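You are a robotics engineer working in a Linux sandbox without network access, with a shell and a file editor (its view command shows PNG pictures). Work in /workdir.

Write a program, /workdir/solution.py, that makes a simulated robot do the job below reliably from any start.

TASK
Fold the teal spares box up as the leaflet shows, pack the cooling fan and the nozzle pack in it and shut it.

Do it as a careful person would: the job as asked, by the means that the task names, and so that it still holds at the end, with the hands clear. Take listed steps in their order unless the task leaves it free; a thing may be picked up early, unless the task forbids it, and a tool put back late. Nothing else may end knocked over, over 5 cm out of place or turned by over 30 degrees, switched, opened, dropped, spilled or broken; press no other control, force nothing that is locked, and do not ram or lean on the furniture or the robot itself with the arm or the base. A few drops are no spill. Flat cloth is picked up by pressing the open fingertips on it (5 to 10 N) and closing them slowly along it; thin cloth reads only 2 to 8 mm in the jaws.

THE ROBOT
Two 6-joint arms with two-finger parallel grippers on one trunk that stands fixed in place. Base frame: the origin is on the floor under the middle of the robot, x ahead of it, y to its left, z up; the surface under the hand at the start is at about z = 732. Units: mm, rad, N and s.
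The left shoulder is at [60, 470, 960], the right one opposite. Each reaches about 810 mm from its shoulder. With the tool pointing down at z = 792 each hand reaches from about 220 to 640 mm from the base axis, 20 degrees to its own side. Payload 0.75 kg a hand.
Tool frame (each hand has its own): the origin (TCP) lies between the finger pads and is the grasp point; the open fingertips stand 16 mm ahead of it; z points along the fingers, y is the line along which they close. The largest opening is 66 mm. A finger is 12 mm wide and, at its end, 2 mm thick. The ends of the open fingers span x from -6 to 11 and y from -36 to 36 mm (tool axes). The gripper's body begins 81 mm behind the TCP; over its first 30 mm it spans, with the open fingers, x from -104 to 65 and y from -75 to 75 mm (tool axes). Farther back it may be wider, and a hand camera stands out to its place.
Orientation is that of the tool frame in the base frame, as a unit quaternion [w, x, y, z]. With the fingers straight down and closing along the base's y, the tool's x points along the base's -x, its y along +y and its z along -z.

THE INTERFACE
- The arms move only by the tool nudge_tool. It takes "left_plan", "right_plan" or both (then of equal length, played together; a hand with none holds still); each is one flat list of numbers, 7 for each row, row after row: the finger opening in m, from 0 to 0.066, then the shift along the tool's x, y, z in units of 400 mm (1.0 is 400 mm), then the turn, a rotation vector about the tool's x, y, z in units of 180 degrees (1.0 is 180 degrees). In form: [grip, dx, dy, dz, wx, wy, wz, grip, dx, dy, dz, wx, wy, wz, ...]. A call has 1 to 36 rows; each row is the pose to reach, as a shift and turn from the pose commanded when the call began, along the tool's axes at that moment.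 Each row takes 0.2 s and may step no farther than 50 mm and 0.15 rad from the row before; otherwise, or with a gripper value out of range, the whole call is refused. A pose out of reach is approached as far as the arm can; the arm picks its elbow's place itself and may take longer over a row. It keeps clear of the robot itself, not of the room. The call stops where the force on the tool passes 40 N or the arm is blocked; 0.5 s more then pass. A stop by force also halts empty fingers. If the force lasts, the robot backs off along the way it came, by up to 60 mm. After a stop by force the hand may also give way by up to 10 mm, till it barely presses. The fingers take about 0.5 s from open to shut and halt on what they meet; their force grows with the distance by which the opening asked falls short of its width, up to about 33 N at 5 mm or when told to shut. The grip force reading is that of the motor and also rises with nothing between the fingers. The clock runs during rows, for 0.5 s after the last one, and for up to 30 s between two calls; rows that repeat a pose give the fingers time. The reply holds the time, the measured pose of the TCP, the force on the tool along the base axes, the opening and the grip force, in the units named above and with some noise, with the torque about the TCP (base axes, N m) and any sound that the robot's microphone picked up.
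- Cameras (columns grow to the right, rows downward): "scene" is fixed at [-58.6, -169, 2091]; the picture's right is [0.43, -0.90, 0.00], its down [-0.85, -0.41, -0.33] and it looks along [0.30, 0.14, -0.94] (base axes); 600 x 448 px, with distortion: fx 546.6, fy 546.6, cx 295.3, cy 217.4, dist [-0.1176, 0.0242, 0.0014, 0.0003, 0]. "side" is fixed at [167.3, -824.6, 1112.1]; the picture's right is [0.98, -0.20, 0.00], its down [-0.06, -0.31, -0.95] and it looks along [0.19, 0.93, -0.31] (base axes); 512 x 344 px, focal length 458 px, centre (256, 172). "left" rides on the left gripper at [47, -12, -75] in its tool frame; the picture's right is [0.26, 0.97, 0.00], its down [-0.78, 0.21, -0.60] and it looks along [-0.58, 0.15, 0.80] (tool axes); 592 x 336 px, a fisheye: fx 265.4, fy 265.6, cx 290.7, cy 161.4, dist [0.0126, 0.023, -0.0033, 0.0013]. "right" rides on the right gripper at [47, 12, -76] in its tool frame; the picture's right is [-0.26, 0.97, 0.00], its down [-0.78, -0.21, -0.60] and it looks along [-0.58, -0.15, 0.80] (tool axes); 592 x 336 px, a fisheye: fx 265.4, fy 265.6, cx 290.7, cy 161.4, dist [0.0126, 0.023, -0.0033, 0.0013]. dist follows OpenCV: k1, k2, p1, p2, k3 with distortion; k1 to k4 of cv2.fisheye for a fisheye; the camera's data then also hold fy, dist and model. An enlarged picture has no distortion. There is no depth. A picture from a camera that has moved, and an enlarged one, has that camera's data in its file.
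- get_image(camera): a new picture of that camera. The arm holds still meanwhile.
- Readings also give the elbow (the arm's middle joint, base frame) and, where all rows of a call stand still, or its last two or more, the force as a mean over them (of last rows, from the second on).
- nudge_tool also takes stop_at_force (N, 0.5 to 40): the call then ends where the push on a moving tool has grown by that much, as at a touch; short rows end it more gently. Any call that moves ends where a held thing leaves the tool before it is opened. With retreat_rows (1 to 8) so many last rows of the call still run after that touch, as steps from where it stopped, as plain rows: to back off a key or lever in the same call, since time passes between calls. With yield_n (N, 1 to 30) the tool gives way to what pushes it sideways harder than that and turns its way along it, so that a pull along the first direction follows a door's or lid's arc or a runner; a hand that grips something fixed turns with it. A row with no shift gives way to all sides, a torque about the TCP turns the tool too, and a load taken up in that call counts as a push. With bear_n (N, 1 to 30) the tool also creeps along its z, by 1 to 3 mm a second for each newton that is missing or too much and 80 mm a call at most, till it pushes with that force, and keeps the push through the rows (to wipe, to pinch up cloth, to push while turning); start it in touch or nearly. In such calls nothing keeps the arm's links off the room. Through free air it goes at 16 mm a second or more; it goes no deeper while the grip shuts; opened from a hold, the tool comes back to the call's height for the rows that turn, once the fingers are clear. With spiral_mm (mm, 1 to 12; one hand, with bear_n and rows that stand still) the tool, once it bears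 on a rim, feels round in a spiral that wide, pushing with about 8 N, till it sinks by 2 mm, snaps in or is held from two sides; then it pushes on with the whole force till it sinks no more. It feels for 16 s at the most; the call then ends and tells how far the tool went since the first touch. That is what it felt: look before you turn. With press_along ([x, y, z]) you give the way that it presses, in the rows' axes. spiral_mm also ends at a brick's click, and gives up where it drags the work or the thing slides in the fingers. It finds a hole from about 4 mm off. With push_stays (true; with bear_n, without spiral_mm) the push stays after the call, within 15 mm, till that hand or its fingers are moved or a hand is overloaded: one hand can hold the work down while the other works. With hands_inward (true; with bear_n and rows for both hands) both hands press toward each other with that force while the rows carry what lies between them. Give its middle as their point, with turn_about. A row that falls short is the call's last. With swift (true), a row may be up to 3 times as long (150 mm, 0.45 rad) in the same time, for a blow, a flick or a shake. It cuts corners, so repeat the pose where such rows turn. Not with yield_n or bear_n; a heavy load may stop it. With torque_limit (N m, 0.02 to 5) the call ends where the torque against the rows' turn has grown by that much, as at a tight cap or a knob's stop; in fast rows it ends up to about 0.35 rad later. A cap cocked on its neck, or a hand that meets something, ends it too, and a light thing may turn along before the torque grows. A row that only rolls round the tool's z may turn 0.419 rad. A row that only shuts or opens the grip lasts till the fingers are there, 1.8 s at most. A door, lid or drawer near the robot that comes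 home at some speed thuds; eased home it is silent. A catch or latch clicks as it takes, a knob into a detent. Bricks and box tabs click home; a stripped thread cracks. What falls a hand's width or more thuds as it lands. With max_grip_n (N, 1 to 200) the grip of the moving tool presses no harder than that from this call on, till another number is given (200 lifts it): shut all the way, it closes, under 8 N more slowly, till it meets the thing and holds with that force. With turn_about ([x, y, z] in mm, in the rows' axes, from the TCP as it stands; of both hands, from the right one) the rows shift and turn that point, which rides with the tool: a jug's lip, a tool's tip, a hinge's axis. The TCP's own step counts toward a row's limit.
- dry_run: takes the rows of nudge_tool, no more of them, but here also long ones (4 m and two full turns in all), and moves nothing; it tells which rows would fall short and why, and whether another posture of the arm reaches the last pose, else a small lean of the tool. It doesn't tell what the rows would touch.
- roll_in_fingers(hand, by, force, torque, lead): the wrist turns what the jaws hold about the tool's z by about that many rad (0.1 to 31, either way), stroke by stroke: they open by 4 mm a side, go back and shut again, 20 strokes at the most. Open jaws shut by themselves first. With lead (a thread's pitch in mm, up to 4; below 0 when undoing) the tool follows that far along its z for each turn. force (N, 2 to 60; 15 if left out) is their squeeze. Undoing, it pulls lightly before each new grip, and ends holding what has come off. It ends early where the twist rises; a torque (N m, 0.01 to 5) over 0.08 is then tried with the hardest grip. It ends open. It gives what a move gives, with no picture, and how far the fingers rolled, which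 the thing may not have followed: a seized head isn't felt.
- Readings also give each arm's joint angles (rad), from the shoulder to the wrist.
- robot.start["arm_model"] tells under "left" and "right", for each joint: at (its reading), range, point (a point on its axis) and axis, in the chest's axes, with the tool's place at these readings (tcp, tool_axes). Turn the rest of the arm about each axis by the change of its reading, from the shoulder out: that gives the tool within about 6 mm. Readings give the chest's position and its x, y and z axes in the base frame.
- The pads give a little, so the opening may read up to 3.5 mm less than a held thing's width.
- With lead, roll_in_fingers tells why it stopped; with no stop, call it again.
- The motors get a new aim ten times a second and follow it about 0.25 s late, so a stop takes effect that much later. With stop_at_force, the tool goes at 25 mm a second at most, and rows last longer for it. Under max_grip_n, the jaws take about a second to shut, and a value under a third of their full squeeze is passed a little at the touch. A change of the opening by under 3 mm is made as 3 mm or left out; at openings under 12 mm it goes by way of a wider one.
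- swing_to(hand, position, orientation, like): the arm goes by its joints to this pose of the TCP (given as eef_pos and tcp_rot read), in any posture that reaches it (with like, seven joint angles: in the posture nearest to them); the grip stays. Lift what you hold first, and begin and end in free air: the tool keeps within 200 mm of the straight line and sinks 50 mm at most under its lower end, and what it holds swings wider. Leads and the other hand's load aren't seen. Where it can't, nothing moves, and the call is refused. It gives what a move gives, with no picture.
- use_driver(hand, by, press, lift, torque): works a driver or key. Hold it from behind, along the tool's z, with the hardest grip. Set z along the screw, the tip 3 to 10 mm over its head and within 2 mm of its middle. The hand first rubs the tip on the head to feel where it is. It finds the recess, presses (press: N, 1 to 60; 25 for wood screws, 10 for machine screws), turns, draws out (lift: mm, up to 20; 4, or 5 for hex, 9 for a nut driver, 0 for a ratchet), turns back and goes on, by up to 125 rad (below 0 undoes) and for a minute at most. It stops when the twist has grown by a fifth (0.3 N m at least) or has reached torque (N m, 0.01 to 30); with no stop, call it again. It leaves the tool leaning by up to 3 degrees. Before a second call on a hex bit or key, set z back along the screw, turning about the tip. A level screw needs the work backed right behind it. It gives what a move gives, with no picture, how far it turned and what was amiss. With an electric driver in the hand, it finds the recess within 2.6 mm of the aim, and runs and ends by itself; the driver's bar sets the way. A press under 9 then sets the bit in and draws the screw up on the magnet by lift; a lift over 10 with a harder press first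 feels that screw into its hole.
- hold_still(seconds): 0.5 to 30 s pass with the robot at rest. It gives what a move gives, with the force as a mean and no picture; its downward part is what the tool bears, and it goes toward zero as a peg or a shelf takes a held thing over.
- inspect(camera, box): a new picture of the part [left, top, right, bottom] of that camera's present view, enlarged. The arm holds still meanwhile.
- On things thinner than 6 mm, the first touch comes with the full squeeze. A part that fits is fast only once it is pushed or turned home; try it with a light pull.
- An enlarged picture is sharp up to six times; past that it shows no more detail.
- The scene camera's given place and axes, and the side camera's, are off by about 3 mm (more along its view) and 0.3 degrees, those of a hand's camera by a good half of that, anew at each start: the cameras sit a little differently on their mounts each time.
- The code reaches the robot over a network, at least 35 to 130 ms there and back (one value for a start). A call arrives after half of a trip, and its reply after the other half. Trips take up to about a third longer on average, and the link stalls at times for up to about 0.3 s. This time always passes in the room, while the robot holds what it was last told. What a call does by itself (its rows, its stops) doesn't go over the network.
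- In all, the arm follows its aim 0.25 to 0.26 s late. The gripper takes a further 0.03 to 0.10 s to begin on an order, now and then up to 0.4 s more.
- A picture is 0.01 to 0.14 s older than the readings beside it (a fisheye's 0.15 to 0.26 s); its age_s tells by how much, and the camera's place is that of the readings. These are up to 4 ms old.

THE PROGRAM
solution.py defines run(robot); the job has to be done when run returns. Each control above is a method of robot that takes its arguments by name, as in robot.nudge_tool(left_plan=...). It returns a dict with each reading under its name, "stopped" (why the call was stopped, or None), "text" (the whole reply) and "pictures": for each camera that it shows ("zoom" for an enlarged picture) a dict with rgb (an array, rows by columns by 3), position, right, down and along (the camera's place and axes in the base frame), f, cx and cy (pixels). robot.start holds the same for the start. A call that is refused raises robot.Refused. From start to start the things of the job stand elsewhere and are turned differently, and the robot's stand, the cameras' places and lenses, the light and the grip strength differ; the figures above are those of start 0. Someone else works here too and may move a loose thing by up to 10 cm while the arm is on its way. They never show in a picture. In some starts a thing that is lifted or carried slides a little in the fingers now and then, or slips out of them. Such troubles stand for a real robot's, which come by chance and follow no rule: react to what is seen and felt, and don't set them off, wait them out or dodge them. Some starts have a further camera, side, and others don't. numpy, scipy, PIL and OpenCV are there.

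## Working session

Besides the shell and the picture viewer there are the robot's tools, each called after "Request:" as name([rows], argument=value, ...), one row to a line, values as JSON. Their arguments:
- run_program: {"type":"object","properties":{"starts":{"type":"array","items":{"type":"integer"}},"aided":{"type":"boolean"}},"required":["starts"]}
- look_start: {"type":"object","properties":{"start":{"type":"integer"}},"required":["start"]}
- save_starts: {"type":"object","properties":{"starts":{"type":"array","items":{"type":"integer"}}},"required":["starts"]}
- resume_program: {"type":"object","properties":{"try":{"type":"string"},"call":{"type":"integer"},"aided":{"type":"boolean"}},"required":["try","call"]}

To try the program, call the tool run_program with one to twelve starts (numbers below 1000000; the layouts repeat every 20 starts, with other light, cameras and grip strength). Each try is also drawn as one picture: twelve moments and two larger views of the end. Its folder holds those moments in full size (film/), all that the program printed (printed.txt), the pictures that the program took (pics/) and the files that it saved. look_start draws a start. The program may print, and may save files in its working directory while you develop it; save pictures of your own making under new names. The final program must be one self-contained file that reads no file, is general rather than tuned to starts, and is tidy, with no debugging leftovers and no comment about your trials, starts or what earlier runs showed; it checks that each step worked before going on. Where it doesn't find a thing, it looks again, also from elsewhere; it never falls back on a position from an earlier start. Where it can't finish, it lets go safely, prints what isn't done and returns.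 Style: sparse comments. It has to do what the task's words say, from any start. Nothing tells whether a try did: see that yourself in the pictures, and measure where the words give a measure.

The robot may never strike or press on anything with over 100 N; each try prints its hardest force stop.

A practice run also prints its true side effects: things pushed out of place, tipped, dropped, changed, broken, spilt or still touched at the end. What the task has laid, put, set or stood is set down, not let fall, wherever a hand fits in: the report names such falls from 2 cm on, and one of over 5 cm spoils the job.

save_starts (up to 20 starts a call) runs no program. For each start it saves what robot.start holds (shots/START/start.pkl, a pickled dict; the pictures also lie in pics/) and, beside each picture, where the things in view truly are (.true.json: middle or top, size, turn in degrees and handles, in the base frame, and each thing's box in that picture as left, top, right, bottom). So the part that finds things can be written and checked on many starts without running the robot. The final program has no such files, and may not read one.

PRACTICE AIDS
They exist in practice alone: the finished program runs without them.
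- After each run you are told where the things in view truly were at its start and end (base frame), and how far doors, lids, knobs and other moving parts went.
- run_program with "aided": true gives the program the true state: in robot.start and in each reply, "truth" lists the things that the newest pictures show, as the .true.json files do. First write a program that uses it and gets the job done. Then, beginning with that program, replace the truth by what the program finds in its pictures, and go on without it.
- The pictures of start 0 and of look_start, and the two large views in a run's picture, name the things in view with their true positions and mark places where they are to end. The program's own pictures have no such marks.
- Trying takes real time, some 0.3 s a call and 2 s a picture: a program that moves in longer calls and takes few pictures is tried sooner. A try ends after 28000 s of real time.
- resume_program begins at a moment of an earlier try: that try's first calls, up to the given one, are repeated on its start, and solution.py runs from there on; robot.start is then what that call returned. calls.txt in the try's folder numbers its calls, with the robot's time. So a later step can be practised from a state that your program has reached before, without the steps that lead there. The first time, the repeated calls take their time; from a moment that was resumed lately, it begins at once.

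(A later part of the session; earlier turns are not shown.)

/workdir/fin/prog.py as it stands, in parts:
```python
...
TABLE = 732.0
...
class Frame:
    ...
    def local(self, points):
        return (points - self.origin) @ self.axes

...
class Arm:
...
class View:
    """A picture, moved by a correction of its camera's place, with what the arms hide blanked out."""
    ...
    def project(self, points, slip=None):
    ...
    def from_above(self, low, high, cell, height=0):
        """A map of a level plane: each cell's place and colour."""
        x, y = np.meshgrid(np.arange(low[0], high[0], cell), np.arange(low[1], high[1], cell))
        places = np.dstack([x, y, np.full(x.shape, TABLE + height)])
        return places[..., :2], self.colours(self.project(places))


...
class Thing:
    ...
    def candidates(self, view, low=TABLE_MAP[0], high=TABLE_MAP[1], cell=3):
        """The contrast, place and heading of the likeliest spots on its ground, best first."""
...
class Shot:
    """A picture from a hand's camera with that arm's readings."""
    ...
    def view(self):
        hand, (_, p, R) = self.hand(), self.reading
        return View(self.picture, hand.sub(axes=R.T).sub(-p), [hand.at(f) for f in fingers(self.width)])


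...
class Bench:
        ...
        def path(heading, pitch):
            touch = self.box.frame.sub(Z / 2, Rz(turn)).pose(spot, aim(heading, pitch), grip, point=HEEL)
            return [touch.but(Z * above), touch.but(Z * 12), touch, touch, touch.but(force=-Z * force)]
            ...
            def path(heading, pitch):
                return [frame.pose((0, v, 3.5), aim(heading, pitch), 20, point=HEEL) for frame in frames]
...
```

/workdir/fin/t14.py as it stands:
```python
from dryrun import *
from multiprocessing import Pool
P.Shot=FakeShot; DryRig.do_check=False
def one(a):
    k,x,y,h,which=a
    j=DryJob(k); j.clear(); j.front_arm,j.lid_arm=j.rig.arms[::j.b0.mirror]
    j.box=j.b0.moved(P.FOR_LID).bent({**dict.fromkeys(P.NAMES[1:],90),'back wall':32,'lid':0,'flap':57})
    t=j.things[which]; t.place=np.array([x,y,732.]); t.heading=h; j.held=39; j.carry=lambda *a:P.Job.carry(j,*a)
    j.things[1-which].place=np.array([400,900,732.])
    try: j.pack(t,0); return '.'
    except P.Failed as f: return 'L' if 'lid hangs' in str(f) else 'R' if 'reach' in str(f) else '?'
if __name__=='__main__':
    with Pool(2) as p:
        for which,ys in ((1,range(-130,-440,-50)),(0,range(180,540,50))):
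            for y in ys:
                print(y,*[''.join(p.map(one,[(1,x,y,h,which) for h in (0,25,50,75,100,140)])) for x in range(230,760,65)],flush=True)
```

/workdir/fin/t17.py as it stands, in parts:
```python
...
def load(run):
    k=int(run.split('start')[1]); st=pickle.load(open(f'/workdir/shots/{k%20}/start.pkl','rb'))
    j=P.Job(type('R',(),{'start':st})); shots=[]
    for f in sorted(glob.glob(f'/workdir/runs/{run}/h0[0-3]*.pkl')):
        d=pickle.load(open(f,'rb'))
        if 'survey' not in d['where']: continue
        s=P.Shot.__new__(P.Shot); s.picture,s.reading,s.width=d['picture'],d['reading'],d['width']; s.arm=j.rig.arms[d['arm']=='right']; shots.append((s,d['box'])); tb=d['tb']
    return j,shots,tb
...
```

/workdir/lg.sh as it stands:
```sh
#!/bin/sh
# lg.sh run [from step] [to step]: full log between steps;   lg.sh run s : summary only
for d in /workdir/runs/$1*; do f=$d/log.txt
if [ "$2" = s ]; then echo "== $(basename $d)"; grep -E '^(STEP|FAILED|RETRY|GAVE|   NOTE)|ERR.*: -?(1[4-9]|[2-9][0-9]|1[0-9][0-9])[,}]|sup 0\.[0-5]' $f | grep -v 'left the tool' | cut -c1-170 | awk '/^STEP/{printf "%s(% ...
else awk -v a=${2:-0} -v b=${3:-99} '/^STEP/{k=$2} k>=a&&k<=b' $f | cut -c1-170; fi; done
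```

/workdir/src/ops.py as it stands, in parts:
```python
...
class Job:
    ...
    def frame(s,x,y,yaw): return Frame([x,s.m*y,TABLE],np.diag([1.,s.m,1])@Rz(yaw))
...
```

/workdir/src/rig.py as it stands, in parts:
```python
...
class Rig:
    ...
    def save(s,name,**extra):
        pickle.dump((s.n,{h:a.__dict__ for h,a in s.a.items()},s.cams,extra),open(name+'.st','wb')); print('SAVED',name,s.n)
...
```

```bash
cd /workdir/fin; cat > t18.py <<'EOF'
import sys,pickle,glob,os; sys.path[:0]=['/workdir/fin','/workdir/src']
import numpy as np, cv2, prog as P
from prog import *
from PIL import Image
class A: pass
def hview(d):
    arm=P.Arm.__new__(P.Arm); arm.name=d['arm']; arm.sign=-1 if arm.name=='left' else 1; arm.shoulder=np.array([60.0,-470*arm.sign,960]); arm.offsets,arm.mount=d['offsets'],d['mount']
    s=P.Shot.__new__(P.Shot); s.picture,s.arm,s.reading,s.width=d['picture'],arm,d['reading'],d['width']; return s.view()
def view_of(d): return hview(d) if 'reading' in d else P.View(d['picture'],d['correction'],d['solids'])
def things(run):
    T=[Thing('cooling fan', (40, 40, 20), blackness, 0.32),Thing('nozzle pack', (56, 38, 18), yellowness, 0.4)]
    g=pickle.load(open(f'/workdir/runs/{run}/st0.st','rb'))['ground']
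    for t in T: t.ground=g
    return T
if __name__=='__main__':
    ims=[]
    for a in sys.argv[1:]:
        run,f,k=a.split(':'); d=pickle.load(open(f'/workdir/runs/{run}/{f}.pkl','rb')); v=view_of(d); t=things(run)[int(k)]
        tr={x['name']:x for x in d['truth']}.get(t.name)
        near=np.array([*tr['centre'][:2],TABLE]) if tr else d['box'].frame.origin
        print(a,d['where'],tr and (tr['centre'],tr['yaw']))
        for c in t.candidates(v,near-75,near+75,1.5): print('   ',np.round(c[0],2),c[1],c[2])
        im=d['picture']['rgb'].copy(); px=v.project(near+Z*9); cv2.circle(im,tuple(px.round().astype(int).tolist()),2,(255,0,0),-1)
        pl,rgb=v.from_above(near-75,near+75,1.5,9); ft=t.feature(rgb); ft=(np.nan_to_num(ft,nan=np.nanmin(ft))-np.nanmin(ft))/(np.nanmax(ft)-np.nanmin(ft))*255
        im=cv2.resize(im,(592,336)); ims.append(np.hstack([im,cv2.resize(np.nan_to_num(rgb).astype(np.uint8),(336,336)),cv2.resize(np.dstack([ft]*3).astype(np.uint8),(336,336))]))
    Image.fromarray(np.vstack(ims)).save('/workdir/tmp/t18.png')
EOF
mkdir -p /workdir/tmp; ls ../runs/072_start219/h3* ../runs/072_start219/h4*; python3 t18.py 072_start210:h411:1 072_start210:h363:1 072_start210:h387:1; cd ..; ./lg.sh 072_start219 16 16
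```

```text
../runs/072_start219/h332.pkl
../runs/072_start219/h348.pkl
../runs/072_start219/h355.pkl
../runs/072_start219/h374.pkl
../runs/072_start219/h398.pkl
072_start210:h411:1 pack:1470/carry:1404 ([576.0, -240.0, 741.0], 89.0)
    0.4 [ 576. -240.  732.] 108.0
    -0.0 [ 625.5 -204.   732. ] 96.0
    -0.01 [ 531. -222.  732.] 90.0
    -0.02 [ 625.5 -244.5  732. ] 90.0
072_start210:h363:1 pack:1470/carry:1404 ([605.0, -264.0, 741.0], -180.0)
    0.93 [ 605.  -268.5  732. ] 0.0
    0.0 [ 639.5 -213.   732. ] 3.0
    -0.11 [ 642.5 -300.   732. ] 177.0
    -0.14 [ 578.  -313.5  732. ] 174.0
072_start210:h387:1 set_aside:1448/carry:1404 ([548.0, -152.0, 741.0], 149.0)
    0.88 [ 548.  -156.5  732. ] 147.0
    -0.0 [ 500. -119.  732.] 69.0
    -0.02 [ 579.5 -105.5  732. ] 141.0
    -0.02 [ 597.5 -192.5  732. ] 63.0
STEP 16 pack the nozzle pack call 344 real 929
CARRY nozzle pack [ 627.5 -164.   732. ] 33.0 ([630.0, -159.0, 741.0], -145.0) to [373.1 -14.4 735. ]
   347 approach:776 [408.9   5.7 187. ]   B* e[1,2,-5] f[3,1,0] w64
FAILED the nozzle pack was moved
   349 clear:769 [408.9   5.7 187. ]   B* e[-1,2,0] f[-7,-3,0] w64
LOOK 351 carry_out:1512/take_stock:832 [409.4   4.4 185.9] sup 0.92 moved 0.0 cpu 0.2 {} ERR [ 0.5 -1.4 -1.1] {'lid': -3}
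RETRY 16 1
CARRY nozzle pack [ 627.5 -164.   732. ] 33.0 ([630.0, -159.0, 741.0], -145.0) to [373.1 -14.4 735. ]
   354 approach:776 [408.9   5.7 187. ]   B* e[3,1,-1] f[3,1,0] w64
FAILED the nozzle pack was moved
   356 clear:769 [408.9   5.7 187. ]   B* e[0,-1,1] f[-6,-3,0] w64
LOOK 358 carry_out:1512/take_stock:832 [409.4   4.4 185.9] sup 0.92 moved 0.0 cpu 0.3 {} ERR [ 0.5 -1.4 -1.1] {'lid': -3}
RETRY 16 2
   359 approach:776 [408.9   5.8 187. ]   F* e[2,-2,0] f[-1,0,2] w41
LOOK 360 bring:978/haul:962 [408.6   4.1 186.1] sup 0.89 moved 1.2 cpu 0.2 {} ERR [-0.3 -1.7 -0.9] {'bw': 4, 'lid': -5}
   361 haul:964 [408.9   5.8 187. ]   F* e[0,-1,0] f[-1,0,1] w41
   362 take_card:924 [407.4   6.  187.3]   F* e[1,-1,0] f[-2,5,1] w2
   363 haul:966 [406.7 126.  185.2] 1  F* e[1,-2,0] f[-2,4,-3] w2
   364 haul:967 [406.5 125.9 185.1]   F* e[0,1,1] f[0,0,-2] w30
   365 clear:769 [406.5 125.9 185.1]   F* e[0,0,1] f[0,0,-3] w30
LOOK 369 pack:1461/bring:980 [409.3 124.2 184.1] sup 0.92 moved 123.4 cpu 0.6 {} ERR [ 2.8 -1.7 -1. ] {'bw': 3, 'lid': -4}
CARRY nozzle pack [ 627.5 -164.   732. ] 33.0 ([630.0, -159.0, 741.0], -145.0) to [ 592.5 -250.   732. ]
   373 approach:776 [406.5 126.  185.2]   B* e[1,1,0] f[-1,-1,2] w64
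   375 carry:1410 [406.5 126.  185.2]   B* e[1,0,-1] f[6,3,1] w64
   376 carry:1411 [406.5 126.  185.2]   B* e[0,0,0] f[-3,0,-1] w37
   377 carry:1415 [406.5 126.  185.2]   B* e[0,0,-2] f[-7,-3,-4] w37
   378 carry:1417 [406.6 126.  185.1]   B* e[0,2,-1] f[-7,-2,-2] w37
   379 carry:1419 [406.6 126.  185.1]   B* e[2,2,-1] f[0,1,6] w37
   380 carry:1425 [406.6 126.  185.1]   B* e[0,0,2] f[1,1,-3] w47
   381 carry:1426 [406.6 126.  185.1]   B* e[2,0,-1] f[0,1,-2] w47
   382 approach:776 [406.6 125.9 185.2]   F* e[0,-4,-3] f[0,1,2] w40 B e[0,0,1] f[-1,0,-2] w47
LOOK 383 bring:978/haul:962 [408.6 124.  184.3] sup 0.90 moved 1.1 cpu 0.2 {} ERR [ 2.  -2.  -0.9] {'bw': 5, 'lid': -6}
   384 haul:964 [406.5 125.9 185.1]   F* e[2,-1,-2] f[-2,0,2] w40 B e[0,-1,2] f[0,-1,-3] w47
   385 take_card:924 [407.5 124.5 185.8] 1  F* e[-1,1,0] f[0,0,0] w2 B e[0,-1,3] f[0,0,-2] w47
   386 haul:966 [409.3  -0.8 186. ]   F* e[-1,-1,-1] f[3,-5,3] w2 B e[0,-2,4] f[-1,0,-2] w47
   387 haul:967 [409.3  -0.8 186. ]   F* e[1,0,0] f[0,1,-2] w30 B e[0,-2,4] f[-1,-1,-1] w47
   388 clear:769 [409.3  -0.9 186. ]   F* e[1,-2,1] f[0,0,-2] w30 B e[-1,-2,5] f[-2,-1,-2] w47
   390 clear:769 [409.3  -0.9 186. ]   B* e[1,-1,-1] f[1,0,-3] w47
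LOOK 394 pack:1464/bring:980 [409.8  -2.3 184.9] sup 0.90 moved 127.2 cpu 0.9 {} ERR [ 0.5 -1.5 -1.1] {'lid': -3}
CARRY nozzle pack [ 588.5 -248.   732. ] 0.0 ([593.0, -242.0, 741.0], -178.0) to [373.2 -20.5 735. ]
   397 approach:776 [409.2  -1.  186. ]   B* e[2,1,-3] f[1,0,2] w65
   399 carry:1410 [409.3  -0.9 186. ]   B* e[1,0,-1] f[8,2,2] w65
   400 carry:1411 [409.3  -0.9 186. ]   B* e[-1,0,-1] f[4,0,2] w58
   401 carry:1415 [409.3  -0.9 186. ]   B* e[0,-1,0] f[10,2,-2] w58
   402 carry:1417 [409.3  -0.8 186. ]   B* e[2,1,0] f[-1,-2,2] w58
   403 carry:1419 [409.3  -1.  186.1]  nbe=92 B* e[1,2,-1] f[-1,-2,6] w58
   404 carry:1425 [408.2  -2.4 186.8]  nbe=86 B* e[0,0,0] f[-1,-1,-2] w66
   405 carry:1426 [408.2  -2.4 186.8]   B* e[2,0,0] f[2,1,-3] w66
   406 clear:769 [408.2  -2.4 186.8]   B* e[-1,0,0] f[0,1,-2] w66
LOOK 408 is_packed:1475/take_stock:832 [408.8  -3.9 185.7] sup 0.91 moved 3.5 cpu 0.2 {} ERR [ 0.6 -1.5 -1.1] {}
LOOK 410 carry_out:1512/take_stock:832 [408.8  -3.9 185.7] sup 0.89 moved 0.1 cpu 0.1 {} ERR [ 0.5 -1.4 -1.1] {}ls: cannot access '../runs/072_start219/h4*': No such file or directory
```

View /workdir/tmp/t18.png

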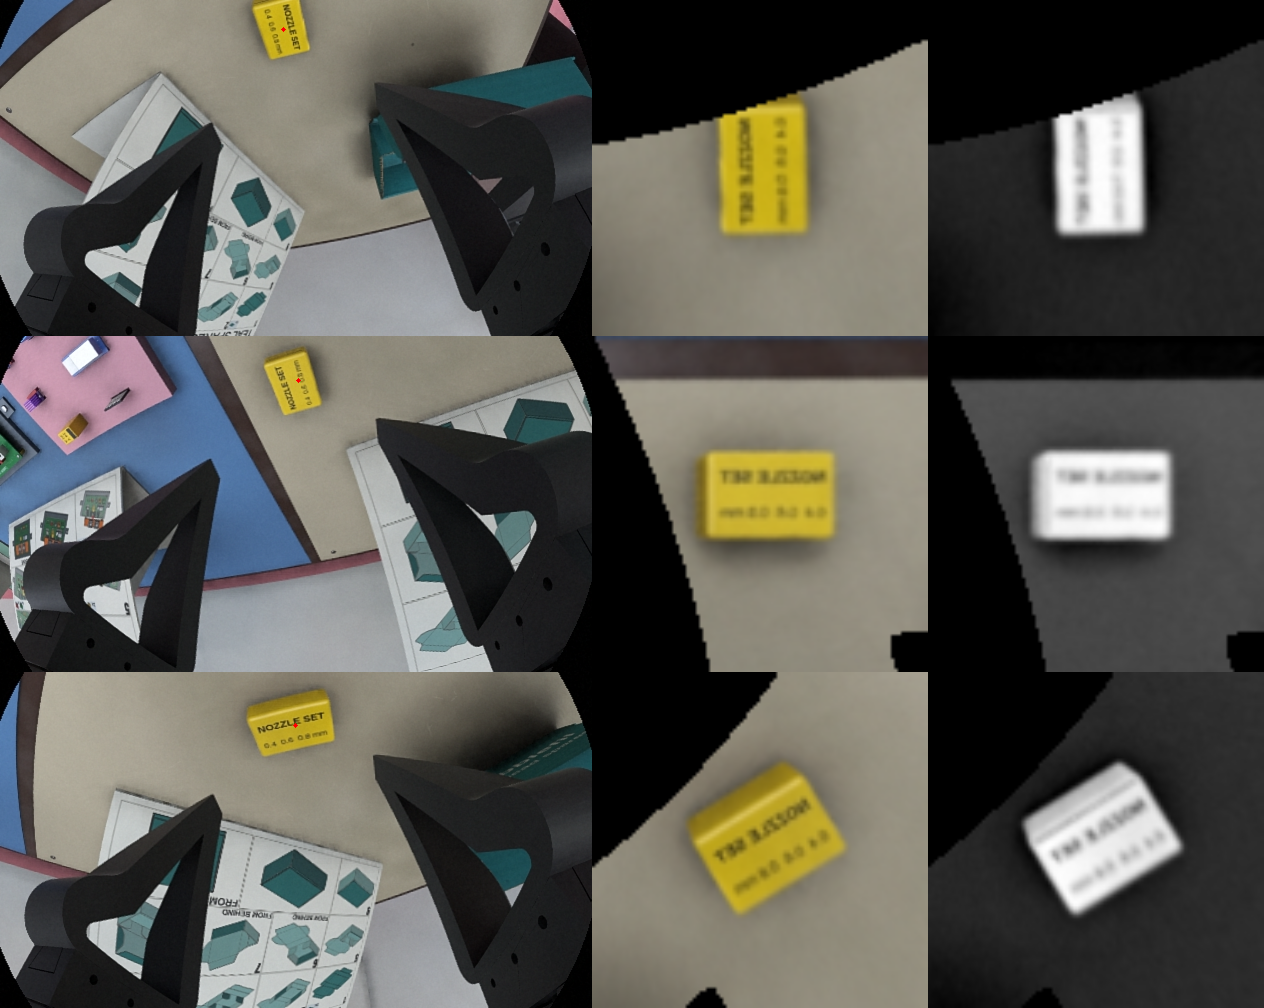

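```bash
cd /workdir; ./lg.sh 072_start216 15 17; ls runs/072_start216/[sh]3[5-9]* runs/072_start216/[sh]40* | xargs -n1 basename | tr '\n' ' '; echo; ./lg.sh 072_start217 15 15 | head -60;  ls runs/072_start217/[sh]3[4-9]*  | xargs -n1 basename | tr '\n' ' '
```

```text
STEP 15 pack the cooling fan call 345 real 907
CARRY cooling fan [369.5 392.5 732. ] 63.0 ([373.0, 399.0, 742.0], 90.0) to [368.5  14.  735. ]
   348 approach:776 [412.7   1.8 182.7]   B* e[0,-1,-2] f[-1,0,2] w66
   350 carry:1410 [412.7   1.8 182.7]   B* e[3,0,-2] f[1,0,7] w66
   351 carry:1411 [412.7   1.8 182.7]   B* e[0,0,1] f[-2,-1,-3] w39
   352 carry:1415 [412.7   1.8 182.7]   B* e[1,0,0] f[0,-1,-3] w39
   353 carry:1417 [412.6   1.8 182.7]   B* e[1,1,-2] f[1,1,1] w39
   354 carry:1419 [412.6   1.8 182.7]   B* e[1,0,-1] f[-1,1,5] w39
   355 carry:1425 [412.6   2.5 182.5]   B* e[-1,-2,2] f[-3,-4,-2] w49
   356 carry:1426 [412.6   2.5 182.5]   B* e[1,0,0] f[1,1,-3] w49
   357 clear:769 [412.6   2.5 182.5]   B* e[0,0,0] f[0,2,-4] w49
LOOK 359 is_packed:1475/take_stock:832 [405.7   4.  183.1] sup 0.94 moved 1.2 cpu 0.3 {} ERR [-6.9  1.5  0.6] {'wt': 4, 'iw': -4}
LOOK 361 carry_out:1512/take_stock:832 [405.7   4.  183.1] sup 0.94 moved 0.1 cpu 0.2 {} ERR [-7.   1.4  0.6] {'wt': 4, 'iw': -4}
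STEP 16 pack the nozzle pack call 361 real 939
CARRY nozzle pack [ 395. -308.  732.] 123.0 ([404.0, -306.0, 741.0], -56.0) to [427.2 -13.2 735. ]
   365 approach:776 [412.6   2.6 182.5]   F* e[1,-1,-1] f[0,0,1] w64
   367 carry:1410 [413.1   2.6 183. ]   F* e[1,-2,-2] f[0,0,4] w63
   368 carry:1411 [413.1   2.6 183. ]   F* e[-1,1,1] f[1,0,0] w37
   369 carry:1415 [413.1   2.6 183. ]   F* e[0,0,0] f[0,1,-4] w37
   370 carry:1417 [412.7   2.5 182.5]   F* e[2,0,0] f[-1,0,2] w37
   371 carry:1419 [412.7   2.5 182.5]   F* e[3,-1,-2] f[0,-2,5] w37
   372 carry:1425 [412.7   2.5 182.5]   F* e[-2,1,3] f[0,1,-3] w47
   373 carry:1426 [412.7   2.5 182.5]   F* e[1,0,-3] f[0,0,-3] w47
   374 clear:769 [412.7   2.5 182.5]   F* e[1,0,-3] f[0,1,-2] w47
LOOK 376 is_packed:1475/take_stock:832 [405.7   4.  183.1] sup 0.95 moved 0.0 cpu 0.1 {} ERR [-6.9  1.4  0.6] {'wt': 4, 'iw': -4}
LOOK 378 carry_out:1512/take_stock:832 [405.7   4.  183.1] sup 0.94 moved 0.0 cpu 0.2 {} ERR [-7.   1.4  0.6] {'wt': 4, 'iw': -4}
STEP 17 check the contents call 378 real 976
LOOK 379 is_packed:1475/take_stock:832 [405.7   4.  183.1] sup 0.94 moved 0.0 cpu 0.2 {} ERR [-6.9  1.4  0.6] {'wt': 4, 'iw': -4}
CARRY cooling fan [371.   17.5 732. ] 81.0 ([377.0, 15.0, 745.0], 93.0) to [368.6  13.1 735. ]
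   383 approach:776 [412.6   2.5 182.5]   B* e[1,3,-4] f[2,3,0] w65
   385 carry:1410 [412.6   2.  182.6] 1 nbe=84 B* e[-1,0,3] f[-1,-2,4] w65
   386 carry:1411 [412.9   1.9 182.6]  bw=33 lid=-1 B* e[0,0,2] f[0,-1,7] w39
   387 carry:1415 [412.7   1.6 182.8]   B* e[0,1,-1] f[0,1,-3] w39
   388 carry:1417 [412.7   1.6 182.8]   B* e[1,0,-1] f[-2,-1,1] w39
   389 carry:1419 [412.7   1.6 182.8]   B* e[2,1,-2] f[-3,-1,10] w39
   390 carry:1425 [412.7   1.6 182.8]   B* e[0,-1,2] f[-1,1,-2] w49
   391 carry:1426 [412.7   1.6 182.8]   B* e[0,1,-1] f[1,1,-2] w49
   392 clear:769 [412.7   1.6 182.8]   B* e[1,0,-2] f[1,1,-3] w49
LOOK 394 is_packed:1475/take_stock:832 [405.7   2.9 183.3] sup 0.94 moved 1.4 cpu 0.3 {} ERR [-6.9  1.3  0.5] {'wt': 4, 'iw': -4}
FAILED the cooling fan is not seen in the middle of the box
LOOK 396 carry_out:1512/take_stock:832 [405.7   3.  183.2] sup 0.94 moved 0.1 cpu 0.2 {} ERR [-6.9  1.4  0.5] {'wt': 4, 'iw': -4}
RETRY 17 1
LOOK 397 is_packed:1475/take_stock:832 [405.7   3.  183.2] sup 0.94 moved 0.0 cpu 0.3 {} ERR [-6.9  1.4  0.5] {'wt': 4, 'iw': -4}
CARRY cooling fan [473.  -42.5 732. ] 78.0 ([372.0, 14.0, 745.0], 89.0) to [368.6  14.2 735. ]
   401 approach:776 [412.7   1.6 182.7]   F* e[1,0,1] f[-1,0,2] w65
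   NOTE 403 pack:1470/carry:1410 ['stopped in row 13 (right hand): the force on the tool passed its limit at 46 N (the readings are from after the stop); the commanded po
   403 carry:1410 [416.1  -2.8 182.3]  wt=85 iw=94 F* e[0,0,0] f[1,-1,4] w66 B e[0,0,0] f[0,0,0] w49
FAILED stopped in row 13 (right hand): the force on the tool passed its limit at 46 N (the readings are from after the stop); the commanded pose is now the measured one
   405 clear:769 [416.1  -3.4 182.3]   F* e[0,0,-6] f[0,2,-1] w65
LOOK 407 carry_out:1512/take_stock:832 [409.3  -1.9 182.9] sup 0.94 moved 6.7 cpu 0.2 {} ERR [-6.8  1.5  0.6] {'wt': 5, 'iw': -4}
RETRY 17 2
LOOK 408 is_packed:1475/take_stock:832 [409.3  -1.9 182.9] sup 0.94 moved 0.0 cpu 0.3 {} ERR [-6.8  1.5  0.6] {'wt': 5, 'iw': -4}
CARRY cooling fan [369.5  20.5 732. ] 84.0 ([375.0, 18.0, 745.0], 89.0) to [370.  337.5 732. ]
   413 approach:776 [416.1  -3.4 182.3]   B* e[0,0,-1] f[-1,-1,2] w66
   415 carry:1410 [414.5  -5.8 183.7]   B* e[1,0,2] f[0,0,4] w66
   416 carry:1411 [415.3  -6.4 183.5]  bw=35 B* e[-1,-1,2] f[5,6,3] w41
   417 carry:1415 [415.2  -6.5 183.6]   B* e[0,0,-1] f[0,0,-2] w41
   418 carry:1417 [ 370.1 -289.3  214.8]  bw=37 B* e[0,-1,1] f[-3,-2,-2] w41
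   419 carry:1419 [ 370.  -290.7  214.9]  bw=8 ns=90 nbe=73 B* e[1,0,1] f[0,-2,12] w40
   420 carry:1425 [ 370.5 -290.2  214.9]  bw=6 nbe=66 B* e[0,0,2] f[1,-1,-2] w50
   421 carry:1426 [ 370.5 -290.2  214.9]   B* e[0,-1,0] f[2,1,-3] w50
   422 clear:769 [ 370.5 -290.2  214.9]   B* e[1,0,1] f[0,0,-3] w50
CARRY cooling fan [371. 340. 732.] 81.0 ([373.0, 338.0, 745.0], 96.0) to [372.1  18.8 735. ]
   426 approach:776 [ 370.5 -290.2  214.9]   B* e[1,0,-2] f[0,0,2] w65
   428 carry:1410 [ 369.1 -302.9  217. ]  nbe=64 B* e[1,1,1] f[1,1,14] w65
   429 carry:1411 [ 371.5 -305.2  217.3]   B* e[0,-1,1] f[3,0,13] w43
   430 carry:1415 [ 371.1 -305.4  217.2]   B* e[1,1,-1] f[1,0,-3] w43
   431 carry:1417 [ 371.1 -305.5  217.1]   B* e[1,0,-1] f[-2,-1,2] w43
   432 carry:1419 [ 371.1 -305.5  217.1]   B* e[2,3,-5] f[0,0,4] w43
   433 carry:1425 [ 371.1 -305.5  217.1]   B* e[1,0,0] f[1,1,-2] w52
   434 carry:1426 [ 371.1 -305.5  217.1]   B* e[1,0,-1] f[1,1,-2] w52
   435 clear:769 [ 371.1 -305.5  217.1]   B* e[1,1,0] f[0,1,-3] w52
   446 views:822 [ 371.1 -305.4  217.2]   B* e[-1,-1,-4] f[3,2,-3] w64
   451 views:822 [ 371.1 -305.4  217.2]   B* e[1,0,-4] f[2,3,-3] w64
   456 views:822 [ 371.1 -305.4  217.2]   B* e[-1,0,-4] f[2,2,-2] w64
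   461 views:822 [ 371.1 -305.4  217.2]   B* e[0,-1,-4] f[1,2,-2] w64
   466 views:822 [ 371.1 -305.5  217.2]   F* e[-1,1,-2] f[2,-2,-2] w65
   471 views:822 [ 371.1 -305.5  217.2]   F* e[1,1,-4] f[1,-3,-2] w65
   476 views:822 [ 371.1 -305.5  217.2]   F* e[0,0,-2] f[3,-3,-2] w65
   481 views:822 [ 371.1 -305.5  217.2]   F* e[0,1,-3] f[1,-3,-2] w65
GAVE UP the box cannot be made out
h366.pkl h384.pkl h402.pkl s359.pkl s360.pkl s361.pkl s362.pkl s363.pkl s376.pkl s377.pkl s378.pkl s379.pkl s380.pkl s381.pkl s382.pkl s394.pkl s395.pkl s396.pkl s397.pkl s398.pkl s399.pkl s400.pkl s407.pkl s408.pkl s409.pkl 
STEP 15 pack the cooling fan call 343 real 869
CARRY cooling fan [651.5 340.  732. ] 72.0 ([653.0, 336.0, 742.0], -109.0) to [427.5  13.3 735. ]
   346 approach:776 [408.5   0.8 184.4]   F* e[0,-1,1] f[-1,0,2] w63
   348 carry:1410 [408.5   0.8 184.4]   F* e[1,-1,0] f[6,-2,2] w63
   349 carry:1411 [408.5   0.8 184.4]   F* e[0,0,0] f[7,-2,1] w41
   350 carry:1415 [408.5   0.8 184.4]   F* e[2,1,-3] f[1,-1,-3] w41
   351 carry:1417 [408.5   0.9 184.4]   F* e[2,0,0] f[0,0,1] w40
   352 carry:1419 [408.5   0.9 184.3]   F* e[2,1,-1] f[0,1,7] w40
   353 carry:1425 [408.5   0.9 184.4]   F* e[0,2,3] f[2,-3,-2] w52
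   354 carry:1426 [408.5   0.9 184.4]   F* e[1,0,-3] f[1,-2,-2] w52
   355 clear:769 [408.5   0.9 184.4]   F* e[1,0,-1] f[1,-2,-3] w52
LOOK 357 is_packed:1475/take_stock:832 [406.1   3.6 184.4] sup 0.89 moved 0.1 cpu 0.2 {} ERR [-2.4  2.7  0. ] {'wt': 3}
FAILED the cooling fan is not seen in the middle of the box
LOOK 359 carry_out:1512/take_stock:832 [406.2   3.6 184.4] sup 0.89 moved 0.0 cpu 0.2 {} ERR [-2.4  2.7  0. ] {'wt': 3}
RETRY 15 1
CARRY cooling fan [429.5  17.5 732. ] 78.0 ([430.0, 11.0, 745.0], -85.0) to [427.5  13.2 735. ]
   362 approach:776 [408.6   0.9 184.4]   F* e[0,-2,-1] f[0,2,1] w66
   364 carry:1410 [409.1   3.8 185.1]  bw=34 F* e[-2,-1,2] f[-1,2,3] w66
   365 carry:1411 [409.2   3.9 185.2]   F* e[-1,1,2] f[1,1,4] w55
FAILED the cooling fan is not in the grip
   366 clear:769 [409.    4.2 185.4]   F* e[1,0,-3] f[6,-9,-2] w65
LOOK 368 carry_out:1512/take_stock:832 [406.5   7.  185.4] sup 0.88 moved 6.7 cpu 0.3 {} ERR [-2.4  2.7  0. ] {'wt': 3}
RETRY 15 2
CARRY cooling fan [428.  22. 732.] 84.0 ([430.0, 15.0, 745.0], -84.0) to [420. 175. 732.]
   372 approach:776 [409.    4.2 185.4]   F* e[0,1,1] f[-1,2,2] w65
   374 carry:1410 [409.1   7.8 186.3]   F* e[-1,1,3] f[-2,3,3] w65
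   375 carry:1411 [409.2  10.4 186.8]  bw=35 F* e[1,-1,0] f[4,-4,6] w39
   376 carry:1415 [408.9  10.9 186.8]   F* e[0,-1,-3] f[1,-2,-3] w39
   377 carry:1417 [407.  131.2 206.2]  bw=37 F* e[-1,0,1] f[-4,5,-2] w39
   378 carry:1419 [403.1 141.  208.5]   F* e[-1,0,5] f[-1,-1,12] w39
   379 carry:1425 [402.6 147.5 209. ]   F* e[-2,2,5] f[0,0,-2] w49
   380 carry:1426 [402.6 147.5 209. ]   F* e[1,0,0] f[1,-1,-3] w49
   381 clear:769 [402.6 147.5 209. ]   F* e[1,-1,-1] f[2,-1,-3] w49
CARRY cooling fan [420.5 184.  732. ] 78.0 ([421.0, 175.0, 745.0], -90.0) to [427.6  17.  735. ]
   385 approach:776 [402.6 147.5 209. ]   F* e[0,-1,-1] f[-1,1,3] w64
   387 carry:1410 [405.5 150.9 207.8]  fs=90 F* e[0,0,1] f[1,-1,5] w64
   388 carry:1411 [405.7 150.5 207.8]   F* e[0,0,1] f[5,-4,4] w45
   389 carry:1415 [405.5 150.7 207.8]   F* e[0,-1,-1] f[1,-1,-2] w42
   390 carry:1417 [411.6 138.9 207.6] 18 bw=36 nw=89 F* e[1,-2,-2] f[2,-5,1] w42
   391 carry:1419 [414.2 135.8 205.1] 36 nbe=93 F* e[2,-1,-3] f[1,-2,4] w42
   392 carry:1425 [414.2 137.7 204.2] 35  F* e[-1,2,3] f[2,-2,-2] w55
   393 carry:1426 [414.2 137.7 204.2] 35  F* e[1,-1,-2] f[1,-1,-3] w55
   394 clear:769 [416.9 132.9 203.9] 35  F* e[1,1,-1] f[5,-8,-1] w55
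LOOK 398 is_packed:1475/take_stock:832 [420.3 144.  197.3] sup 0.32 moved 171.2 cpu 0.5 {} ERR [ 3.  22.4 -0.3] {'wt': 3, 'iw': -3, 'bw': -5, 'lid': 12, 'flap': -5, 'fbe'
FAILED the cooling fan is not seen in the middle of the box
LOOK 402 carry_out:1512/take_stock:832 [420.7 143.  197.4] sup 0.30 moved 1.2 cpu 0.7 {} ERR [ 3.4 21.3 -0.2] {'wt': 3, 'iw': -3, 'bw': -12, 'lid': 22, 'flap': -5, 'nbe':
RETRY 15 3
   403 approach:776 [416.9 132.9 203.9] 35  F* e[0,-1,-2] f[0,1,2] w41
LOOK 406 bring:978/haul:962 [420.9 139.1 198.4] sup 0.41 moved 6.3 cpu 0.6 {} ERR [ 4.   6.3 -5.5] {'wt': 3, 'iw': -3, 'bw': -13, 'lid': 6, 'nbe': -14, 'fw': 11}
   407 haul:964 [411.2 145.7 204. ] 21 bw=29 F* e[0,-1,-1] f[-1,0,3] w41
   408 take_card:924 [423.1 141.9 197.8] 20 fbe=94 F* e[1,0,0] f[-2,4,0] w2
   409 haul:966 [412.8  -2.2 184.2] 19 bw=26 F* e[-2,-3,-2] f[1,-8,2] w2
   410 haul:967 [414.2 -11.1 183.6] 29 bw=30 F* e[0,0,-1] f[0,-1,-3] w30
   411 clear:769 [414.2 -11.1 183.6] 29  F* e[-1,-1,-2] f[0,0,-3] w30
LOOK 415 pack:1464/bring:980 [417.   -6.6 180. ] sup 0.52 moved 198.9 cpu 0.7 {} ERR [ 2.5  5.8 -3.3] {'wt': 4, 'iw': -3, 'bw': -6, 'flap': 3, 'nbe': -15, 'fbe': -4, 'fw'
CARRY cooling fan [ 399.5 -122.   732. ] 39.0 ([402.0, -128.0, 746.0], -92.0) to [379.  -21.6 735. ]
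   418 approach:776 [414.5 -12.2 183.4] 29  B* e[1,1,-1] f[-1,-1,2] w65
   420 carry:1410 [412.   -6.6 183.2] 29 ns=91 B* e[1,0,1] f[-1,0,4] w65
   421 carry:1411 [412.2  -7.8 183.1] 30  B* e[0,-1,0] f[2,2,2] w39
   422 carry:1415 [411.9  -7.6 183.2] 30  B* e[0,1,-1] f[0,-1,-2] w39
h347.pkl h363.pkl h373.pkl h386.pkl s343.pkl s344.pkl s345.pkl s357.pkl s358.pkl s359.pkl s360.pkl s361.pkl s368.pkl s369.pkl s370.pkl s371.pkl s383.pkl s384.pkl s396.pkl s397.pkl s398.pkl s399.pkl 
```

```bash
cd /workdir/fin; sed -i 's/near-75,near+75,1.5): print/near-100,near+100,1.5): print/' t18.py; python3 t18.py 072_start216:s360:0 072_start216:s380:0 072_start216:s395:0 072_start217:s358:0
```

```text
072_start216:s360:0 pack:1471/is_packed:1477 ([377.0, 15.0, 745.0], 93.0)
    0.43 [371.5  18.5 732. ] 81.0
    0.23 [352.  -38.5 732. ] 84.0
    0.22 [451.   84.5 732. ] 15.0
    0.18 [457.  -44.5 732. ] 54.0
072_start216:s380:0 check_contents:1482/is_packed:1477 ([377.0, 15.0, 745.0], 93.0)
    0.4 [370.   18.5 732. ] 75.0
    0.22 [457. -49. 732.] 54.0
    0.22 [451.   84.5 732. ] 15.0
    0.2 [352.  -38.5 732. ] 84.0
072_start216:s395:0 pack:1471/is_packed:1477 ([372.0, 14.0, 745.0], 89.0)
    0.42 [366.5  16.  732. ] 84.0
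    0.21 [351.5 -38.  732. ] 84.0
    0.19 [425.   29.5 732. ] 84.0
    0.19 [444.5 -51.5 732. ] 45.0
072_start217:s358:0 pack:1471/is_packed:1477 ([430.0, 11.0, 745.0], -85.0)
    0.65 [429.   17.5 732. ] 84.0
    0.54 [355.5 -60.5 732. ] 9.0
    0.5 [478.5 -35.  732. ] 0.0
    0.1 [481.5  55.  732. ] 6.0
```

View /workdir/tmp/t18.png

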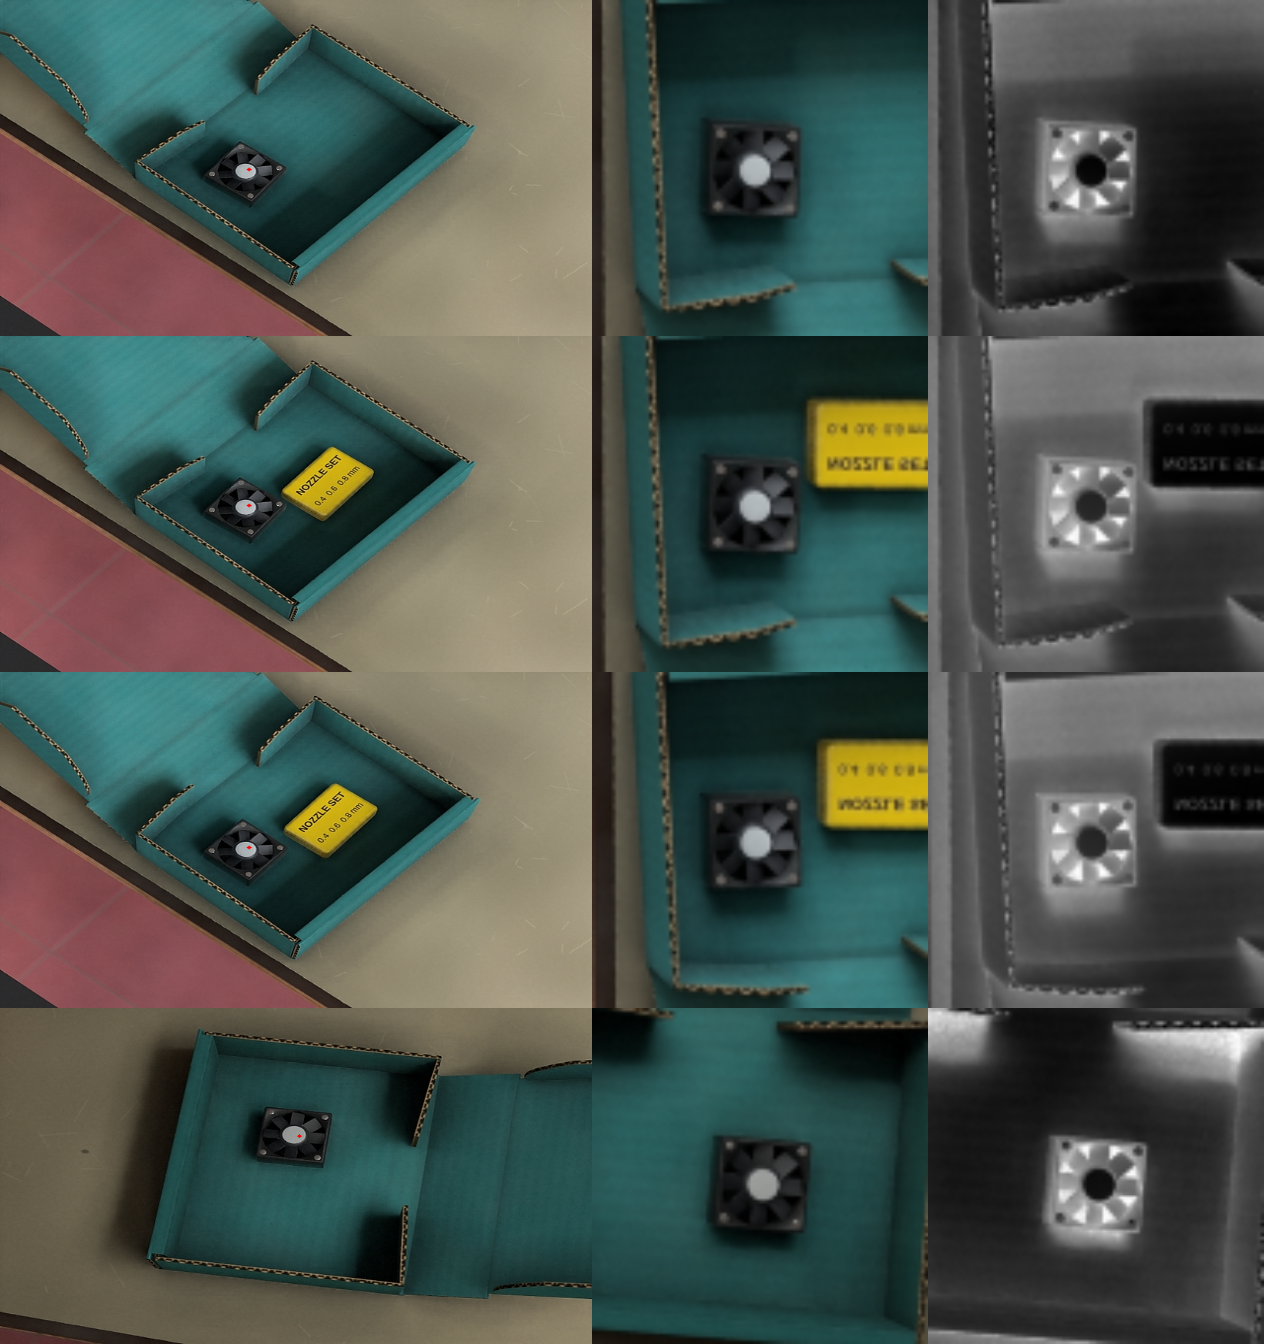

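```bash
cd /workdir/fin; cat > t19.py <<'EOF'
from t18 import *
for a in sys.argv[1:]:
    run,f,k=a.split(':'); d=pickle.load(open(f'/workdir/runs/{run}/{f}.pkl','rb')); v=view_of(d); t=things(run)[int(k)]
    near=d['box'].frame.origin; print(a,near)
    for c in t.candidates(v,near-100,near+100,1.5): print('   ',np.round(c[0],2),c[1],c[2],d['box'].frame.local(c[1]))
EOF
python3 t19.py 072_start216:s360:0 072_start216:s380:0 072_start216:s395:0 072_start217:s358:0; ls ../runs/072_start216/s38* ../runs/072_start216/s37*
```

```text
072_start216:s360:0 [405.72470481  -4.04077999 732.        ]
    0.4 [370.22470481  18.95922001 732.        ] 78.0 [36.6918109  21.04663899  0.        ]
    0.29 [470.72470481 -44.04077999 732.        ] 0.0 [-67.06794333 -36.42651475   0.        ]
    0.24 [352.22470481 -39.54077999 732.        ] 84.0 [ 51.50201164 -38.34113714   0.        ]
    0.12 [478.22470481  66.95922001 732.        ] 15.0 [-68.55450339  74.81664296   0.        ]
072_start216:s380:0 [405.69008023  -3.96778455 732.        ]
    0.46 [473.69008023 -43.96778455 732.        ] 78.0 [-70.06574808 -36.26004614   0.        ]
    0.4 [371.69008023  17.53221545 732.        ] 81.0 [35.11407908 19.62782337  0.        ]
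    0.2 [352.19008023 -39.46778455 732.        ] 84.0 [ 51.49969142 -38.3442536    0.        ]
    0.18 [428.69008023  29.53221545 732.        ] 78.0 [-21.15269202  34.69601736   0.        ]
072_start216:s395:0 [405.7069585   -2.87652257 732.        ]
    0.46 [473.7069585  -42.87652257 732.        ] 78.0 [-70.1590486  -36.07918928   0.        ]
    0.39 [367.2069585   15.62347743 732.        ] 81.0 [39.48721346 16.28680365  0.        ]
    0.21 [352.2069585  -38.37652257 732.        ] 84.0 [ 51.40061018 -38.47697068   0.        ]
    0.19 [424.2069585   29.12347743 732.        ] 84.0 [-16.6554333   32.99767479   0.        ]
072_start217:s358:0 [406.13961911   3.5633287  732.        ]
    0.7 [352.63961911 -45.4366713  732.        ] 9.0 [57.10629254 44.7450707   0.        ]
    0.66 [429.13961911  17.5633287  732.        ] 0.0 [-24.00757068 -12.19165904   0.        ]
    0.56 [478.63961911 -34.9366713  732.        ] 0.0 [-69.32798829  43.95600118   0.        ]
    0.1 [333.13961911  47.5633287  732.        ] 0.0 [ 69.40397533 -49.47815891   0.        ]
../runs/072_start216/s376.pkl
../runs/072_start216/s377.pkl
../runs/072_start216/s378.pkl
../runs/072_start216/s379.pkl
../runs/072_start216/s380.pkl
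../runs/072_start216/s381.pkl
../runs/072_start216/s382.pkl
```

```bash
cd /workdir; ./lg.sh 072_start211 18 19 | cut -c1-200 | head -48; ls runs/072_start211/s4[0-2]* | xargs -n1 basename | tr '\n' ' '; ls fin/t*.py; grep -l outlines fin/t*.py; cat fin/t15.py | head -30
```

```text
STEP 18 shut the lid call 390 real 961
   391 press:918 [402.   10.4 183.5]   F* e[2,-4,-3] f[3,-3,0] w49
LOOK 392 press:919/confirm:909 [402.3   6.2 182.5] sup 0.85 moved 0.0 cpu 0.1 {} ERR [ 0.3 -4.2 -1. ] {'wt': 4, 'iw': -3}
   393 press:920 [402.4  10.6 183.3] 1  F* e[1,-4,-1] f[0,3,19] w49
LOOK 394 shut:1302/press:921 [402.7   6.8 182.3] sup 0.92 moved 1.0 cpu 0.2 {} ERR [ 0.3 -3.8 -1. ] {'wt': 4, 'iw': -3}
   395 shut:1325 [402.3  10.8 183.3] 1  F e[1,-4,0] f[-1,2,21] w49 B* e[0,2,-2] f[3,0,2] w56
   396 shut:1327 [402.3  12.  183.3] 2 bw=62 lid=2 F e[1,-4,0] f[-1,0,20] w49 B* e[1,2,-2] f[-1,0,-4] w56
   397 shut:1329 [402.4  12.  183.6] 2 bw=88 lid=4 F e[2,-5,-1] f[-2,2,20] w49 B* e[0,2,-1] f[4,3,2] w56
   398 shut:1330 [402.5  12.5 183.5] 2 bw=91 lid=53 F e[2,-5,-1] f[0,0,21] w49 B* e[-1,4,-1] f[4,6,2] w59
   399 shut:1335 [402.7  14.5 183.6]  lid=50 F* e[0,-2,0] f[-1,0,-3] w49 B e[-1,2,0] f[4,3,3] w59
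LOOK 400 carry_out:1509/shut:1337 [402.7  10.2 182.6] sup 0.77 moved 3.9 cpu 0.2 {} ERR [-0.  -4.3 -1. ] {'wt': 4, 'iw': -3, 'flap': 8, 'fw': 3}
   401 shut:1338 [402.7  15.  183.7]   F* e[1,-2,-4] f[4,-4,1] w49 B e[-2,2,0] f[3,3,3] w59
   402 shut:1340 [402.9  16.4 183.3]  lid=73 flap=123 F* e[1,2,-1] f[-1,-3,-1] w49 B* e[0,1,0] f[4,9,6] w55
   403 shut:1343 [402.9  16.5 183.3]   F e[1,2,-2] f[-1,-4,-1] w49 B* e[0,2,2] f[3,7,9] w56
   404 shut:1346 [402.5  16.6 183.4]  lid=79 flap=97 F* e[0,1,1] f[-4,2,-3] w49 B e[2,1,-2] f[4,6,3] w56
   405 shut:1348 [402.5  16.6 183.4]  lid=86 flap=94 F e[0,0,1] f[-4,2,-3] w49 B* e[1,2,0] f[5,5,2] w56
   407 clear:769 [402.6  16.9 183.3]   F* e[0,0,-1] f[0,-1,-3] w49 B e[1,0,0] f[2,4,3] w56
   409 clear:769 [402.6  17.  183.4]  bw=88 flap=92 nbe=93 B* e[0,2,-3] f[1,1,-3] w56
LOOK 411 carry_out:1512/take_stock:832 [404.2  12.9 182.4] sup 0.65 moved 3.6 cpu 3.1 {'bw': 88, 'lid': 83} ERR [ 1.5 -4.1 -1. ] {'wt': 4, 'iw': -3, 'lid': -4, 'flap': -4
STEP 19 press the lid level call 411 real 1028
   412 press:918 [402.6  17.  183.4]   F* e[0,1,-1] f[5,-6,-1] w23
LOOK 415 press:919/confirm:909 [402.1   6.1 182.2] sup 0.58 moved 7.4 cpu 0.7 {} ERR [ -0.5 -10.9  -1.2] {'wt': 4, 'iw': -3, 'bw': 8, 'lid': -4, 'flap': -4, 'fbe': -7, 'f
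   416 press:920 [401.4  18.5 183.6]  lid=94 flap=86 F* e[3,-4,-6] f[-4,2,11] w23
LOOK 417 level_lid:1357/press:921 [403.2   8.9 182.6] sup 0.71 moved 3.6 cpu 0.3 {} ERR [ 1.8 -9.7 -1.1] {'wt': 4, 'iw': -3, 'bw': 7, 'lid': -11, 'fbe': -7, 'fw': 3}
   419 clear:769 [401.1  18.7 183.6]   F* e[0,0,1] f[1,-2,-3] w23
LOOK 423 carry_out:1512/take_stock:832 [403.   14.5 182.6] sup 0.50 moved 5.7 cpu 7.7 {'bw': 89, 'lid': 6} ERR [ 1.9 -4.1 -1. ] {'wt': 4, 'iw': -3, 'lid': -89, 'flap': 3,
RETRY 19 1
   424 press:918 [401.1  18.7 183.6]  nbe=92 F* e[2,2,-2] f[4,-4,0] w23
LOOK 425 press:919/confirm:909 [403.1  14.4 182.6] sup 0.75 moved 0.3 cpu 0.2 {} ERR [ 2.1 -4.3 -1.1] {'wt': 4, 'iw': -3, 'lid': -89, 'flap': 3, 'fbe': -11, 'fw': 3}
   426 press:920 [400.9  19.3 183.6] 1  F* e[2,-1,0] f[-4,4,17] w23
LOOK 427 level_lid:1357/press:921 [403.   15.  182.6] sup 0.75 moved 0.6 cpu 0.3 {} ERR [ 2.1 -4.3 -1.1] {'wt': 4, 'iw': -3, 'lid': -88, 'flap': 3, 'fbe': -10, 'fw': 3}
   429 clear:769 [400.6  19.2 183.6]   F* e[0,1,2] f[0,-1,-3] w23
LOOK 431 carry_out:1512/take_stock:832 [402.8  15.1 182.6] sup 0.77 moved 0.3 cpu 3.7 {'bw': 89, 'lid': 7} ERR [ 2.2 -4.  -1. ] {'wt': 4, 'iw': -3, 'lid': -88, 'flap': 3,
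RETRY 19 2
   432 press:918 [400.6  19.2 183.6]   F* e[1,0,-3] f[4,-4,0] w23
LOOK 433 press:919/confirm:909 [402.8  15.1 182.6] sup 0.75 moved 0.1 cpu 0.2 {} ERR [ 2.1 -4.1 -1. ] {'wt': 4, 'iw': -3, 'lid': -88, 'flap': 3, 'fbe': -11, 'fw': 3}
   434 press:920 [400.5  19.7 183.7] 1  F* e[1,-3,0] f[-4,3,17] w23
LOOK 435 level_lid:1357/press:921 [402.5  16.1 182.6] sup 0.75 moved 1.0 cpu 0.3 {} ERR [ 2.  -3.7 -1.1] {'wt': 4, 'iw': -3, 'lid': -88, 'flap': 4, 'fbe': -11, 'fw': 3}
   437 clear:769 [400.2  20.2 183.9]   F* e[-1,0,1] f[0,0,-3] w23
LOOK 439 carry_out:1512/take_stock:832 [402.6  16.2 182.9] sup 0.74 moved 0.8 cpu 3.6 {'bw': 89, 'lid': 7} ERR [ 2.4 -4.1 -1. ] {'wt': 4, 'iw': -3, 'lid': -87, 'flap': 4,
RETRY 19 3
   440 press:918 [400.2  20.2 183.9]   F* e[2,-1,-1] f[3,-3,-1] w23
FAILED the box cannot be made out
   444 clear:769 [400.2  20.2 183.9]   F* e[1,-1,0] f[0,-1,-3] w23
LOOK 446 carry_out:1512/take_stock:832 [402.4  16.3 182.9] sup 0.75 moved 0.2 cpu 3.4 {'bw': 89, 'lid': 13} ERR [ 2.2 -3.9 -1. ] {'wt': 4, 'iw': -3, 'lid': -81, 'flap': 4
RETRY 19 4
   447 press:918 [400.2  20.2 183.9]   F* e[1,0,-2] f[4,-5,1] w23
FAILED the box cannot be made out
s400.pkl s411.pkl s413.pkl s414.pkl s415.pkl s417.pkl s421.pkl s422.pkl s423.pkl s425.pkl s427.pkl fin/t1.py
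fin/t10.py
fin/t11.py
fin/t12.py
fin/t13.py
fin/t14.py
fin/t15.py
fin/t16.py
fin/t17.py
fin/t18.py
fin/t19.py
fin/t2.py
fin/t3.py
fin/t4.py
fin/t6.py
fin/t7.py
fin/t8.py
fin/t9.py
fin/trouble.py
from t14 import *
old=P.Rig.trace
def tr(arm,poses):
    for p in poses:
        q=arm.solve(p)
        if arm.spare_reach(p)<0.5 or arm.joint_room(q)<1: print('   ',where(),p.p.round(),q.round(),round(arm.spare_reach(p))); break
    return old(arm,poses)
P.Rig.trace=staticmethod(tr)
for a in [(1,360,-330,50,1),(1,295,-330,50,1),(1,295,-430,25,1),(1,230,-330,25,1),(1,230,-330,100,1),(1,230,380,0,0),(1,230,380,50,0),(1,685,-280,50,1)]: print(a,one(a))
```

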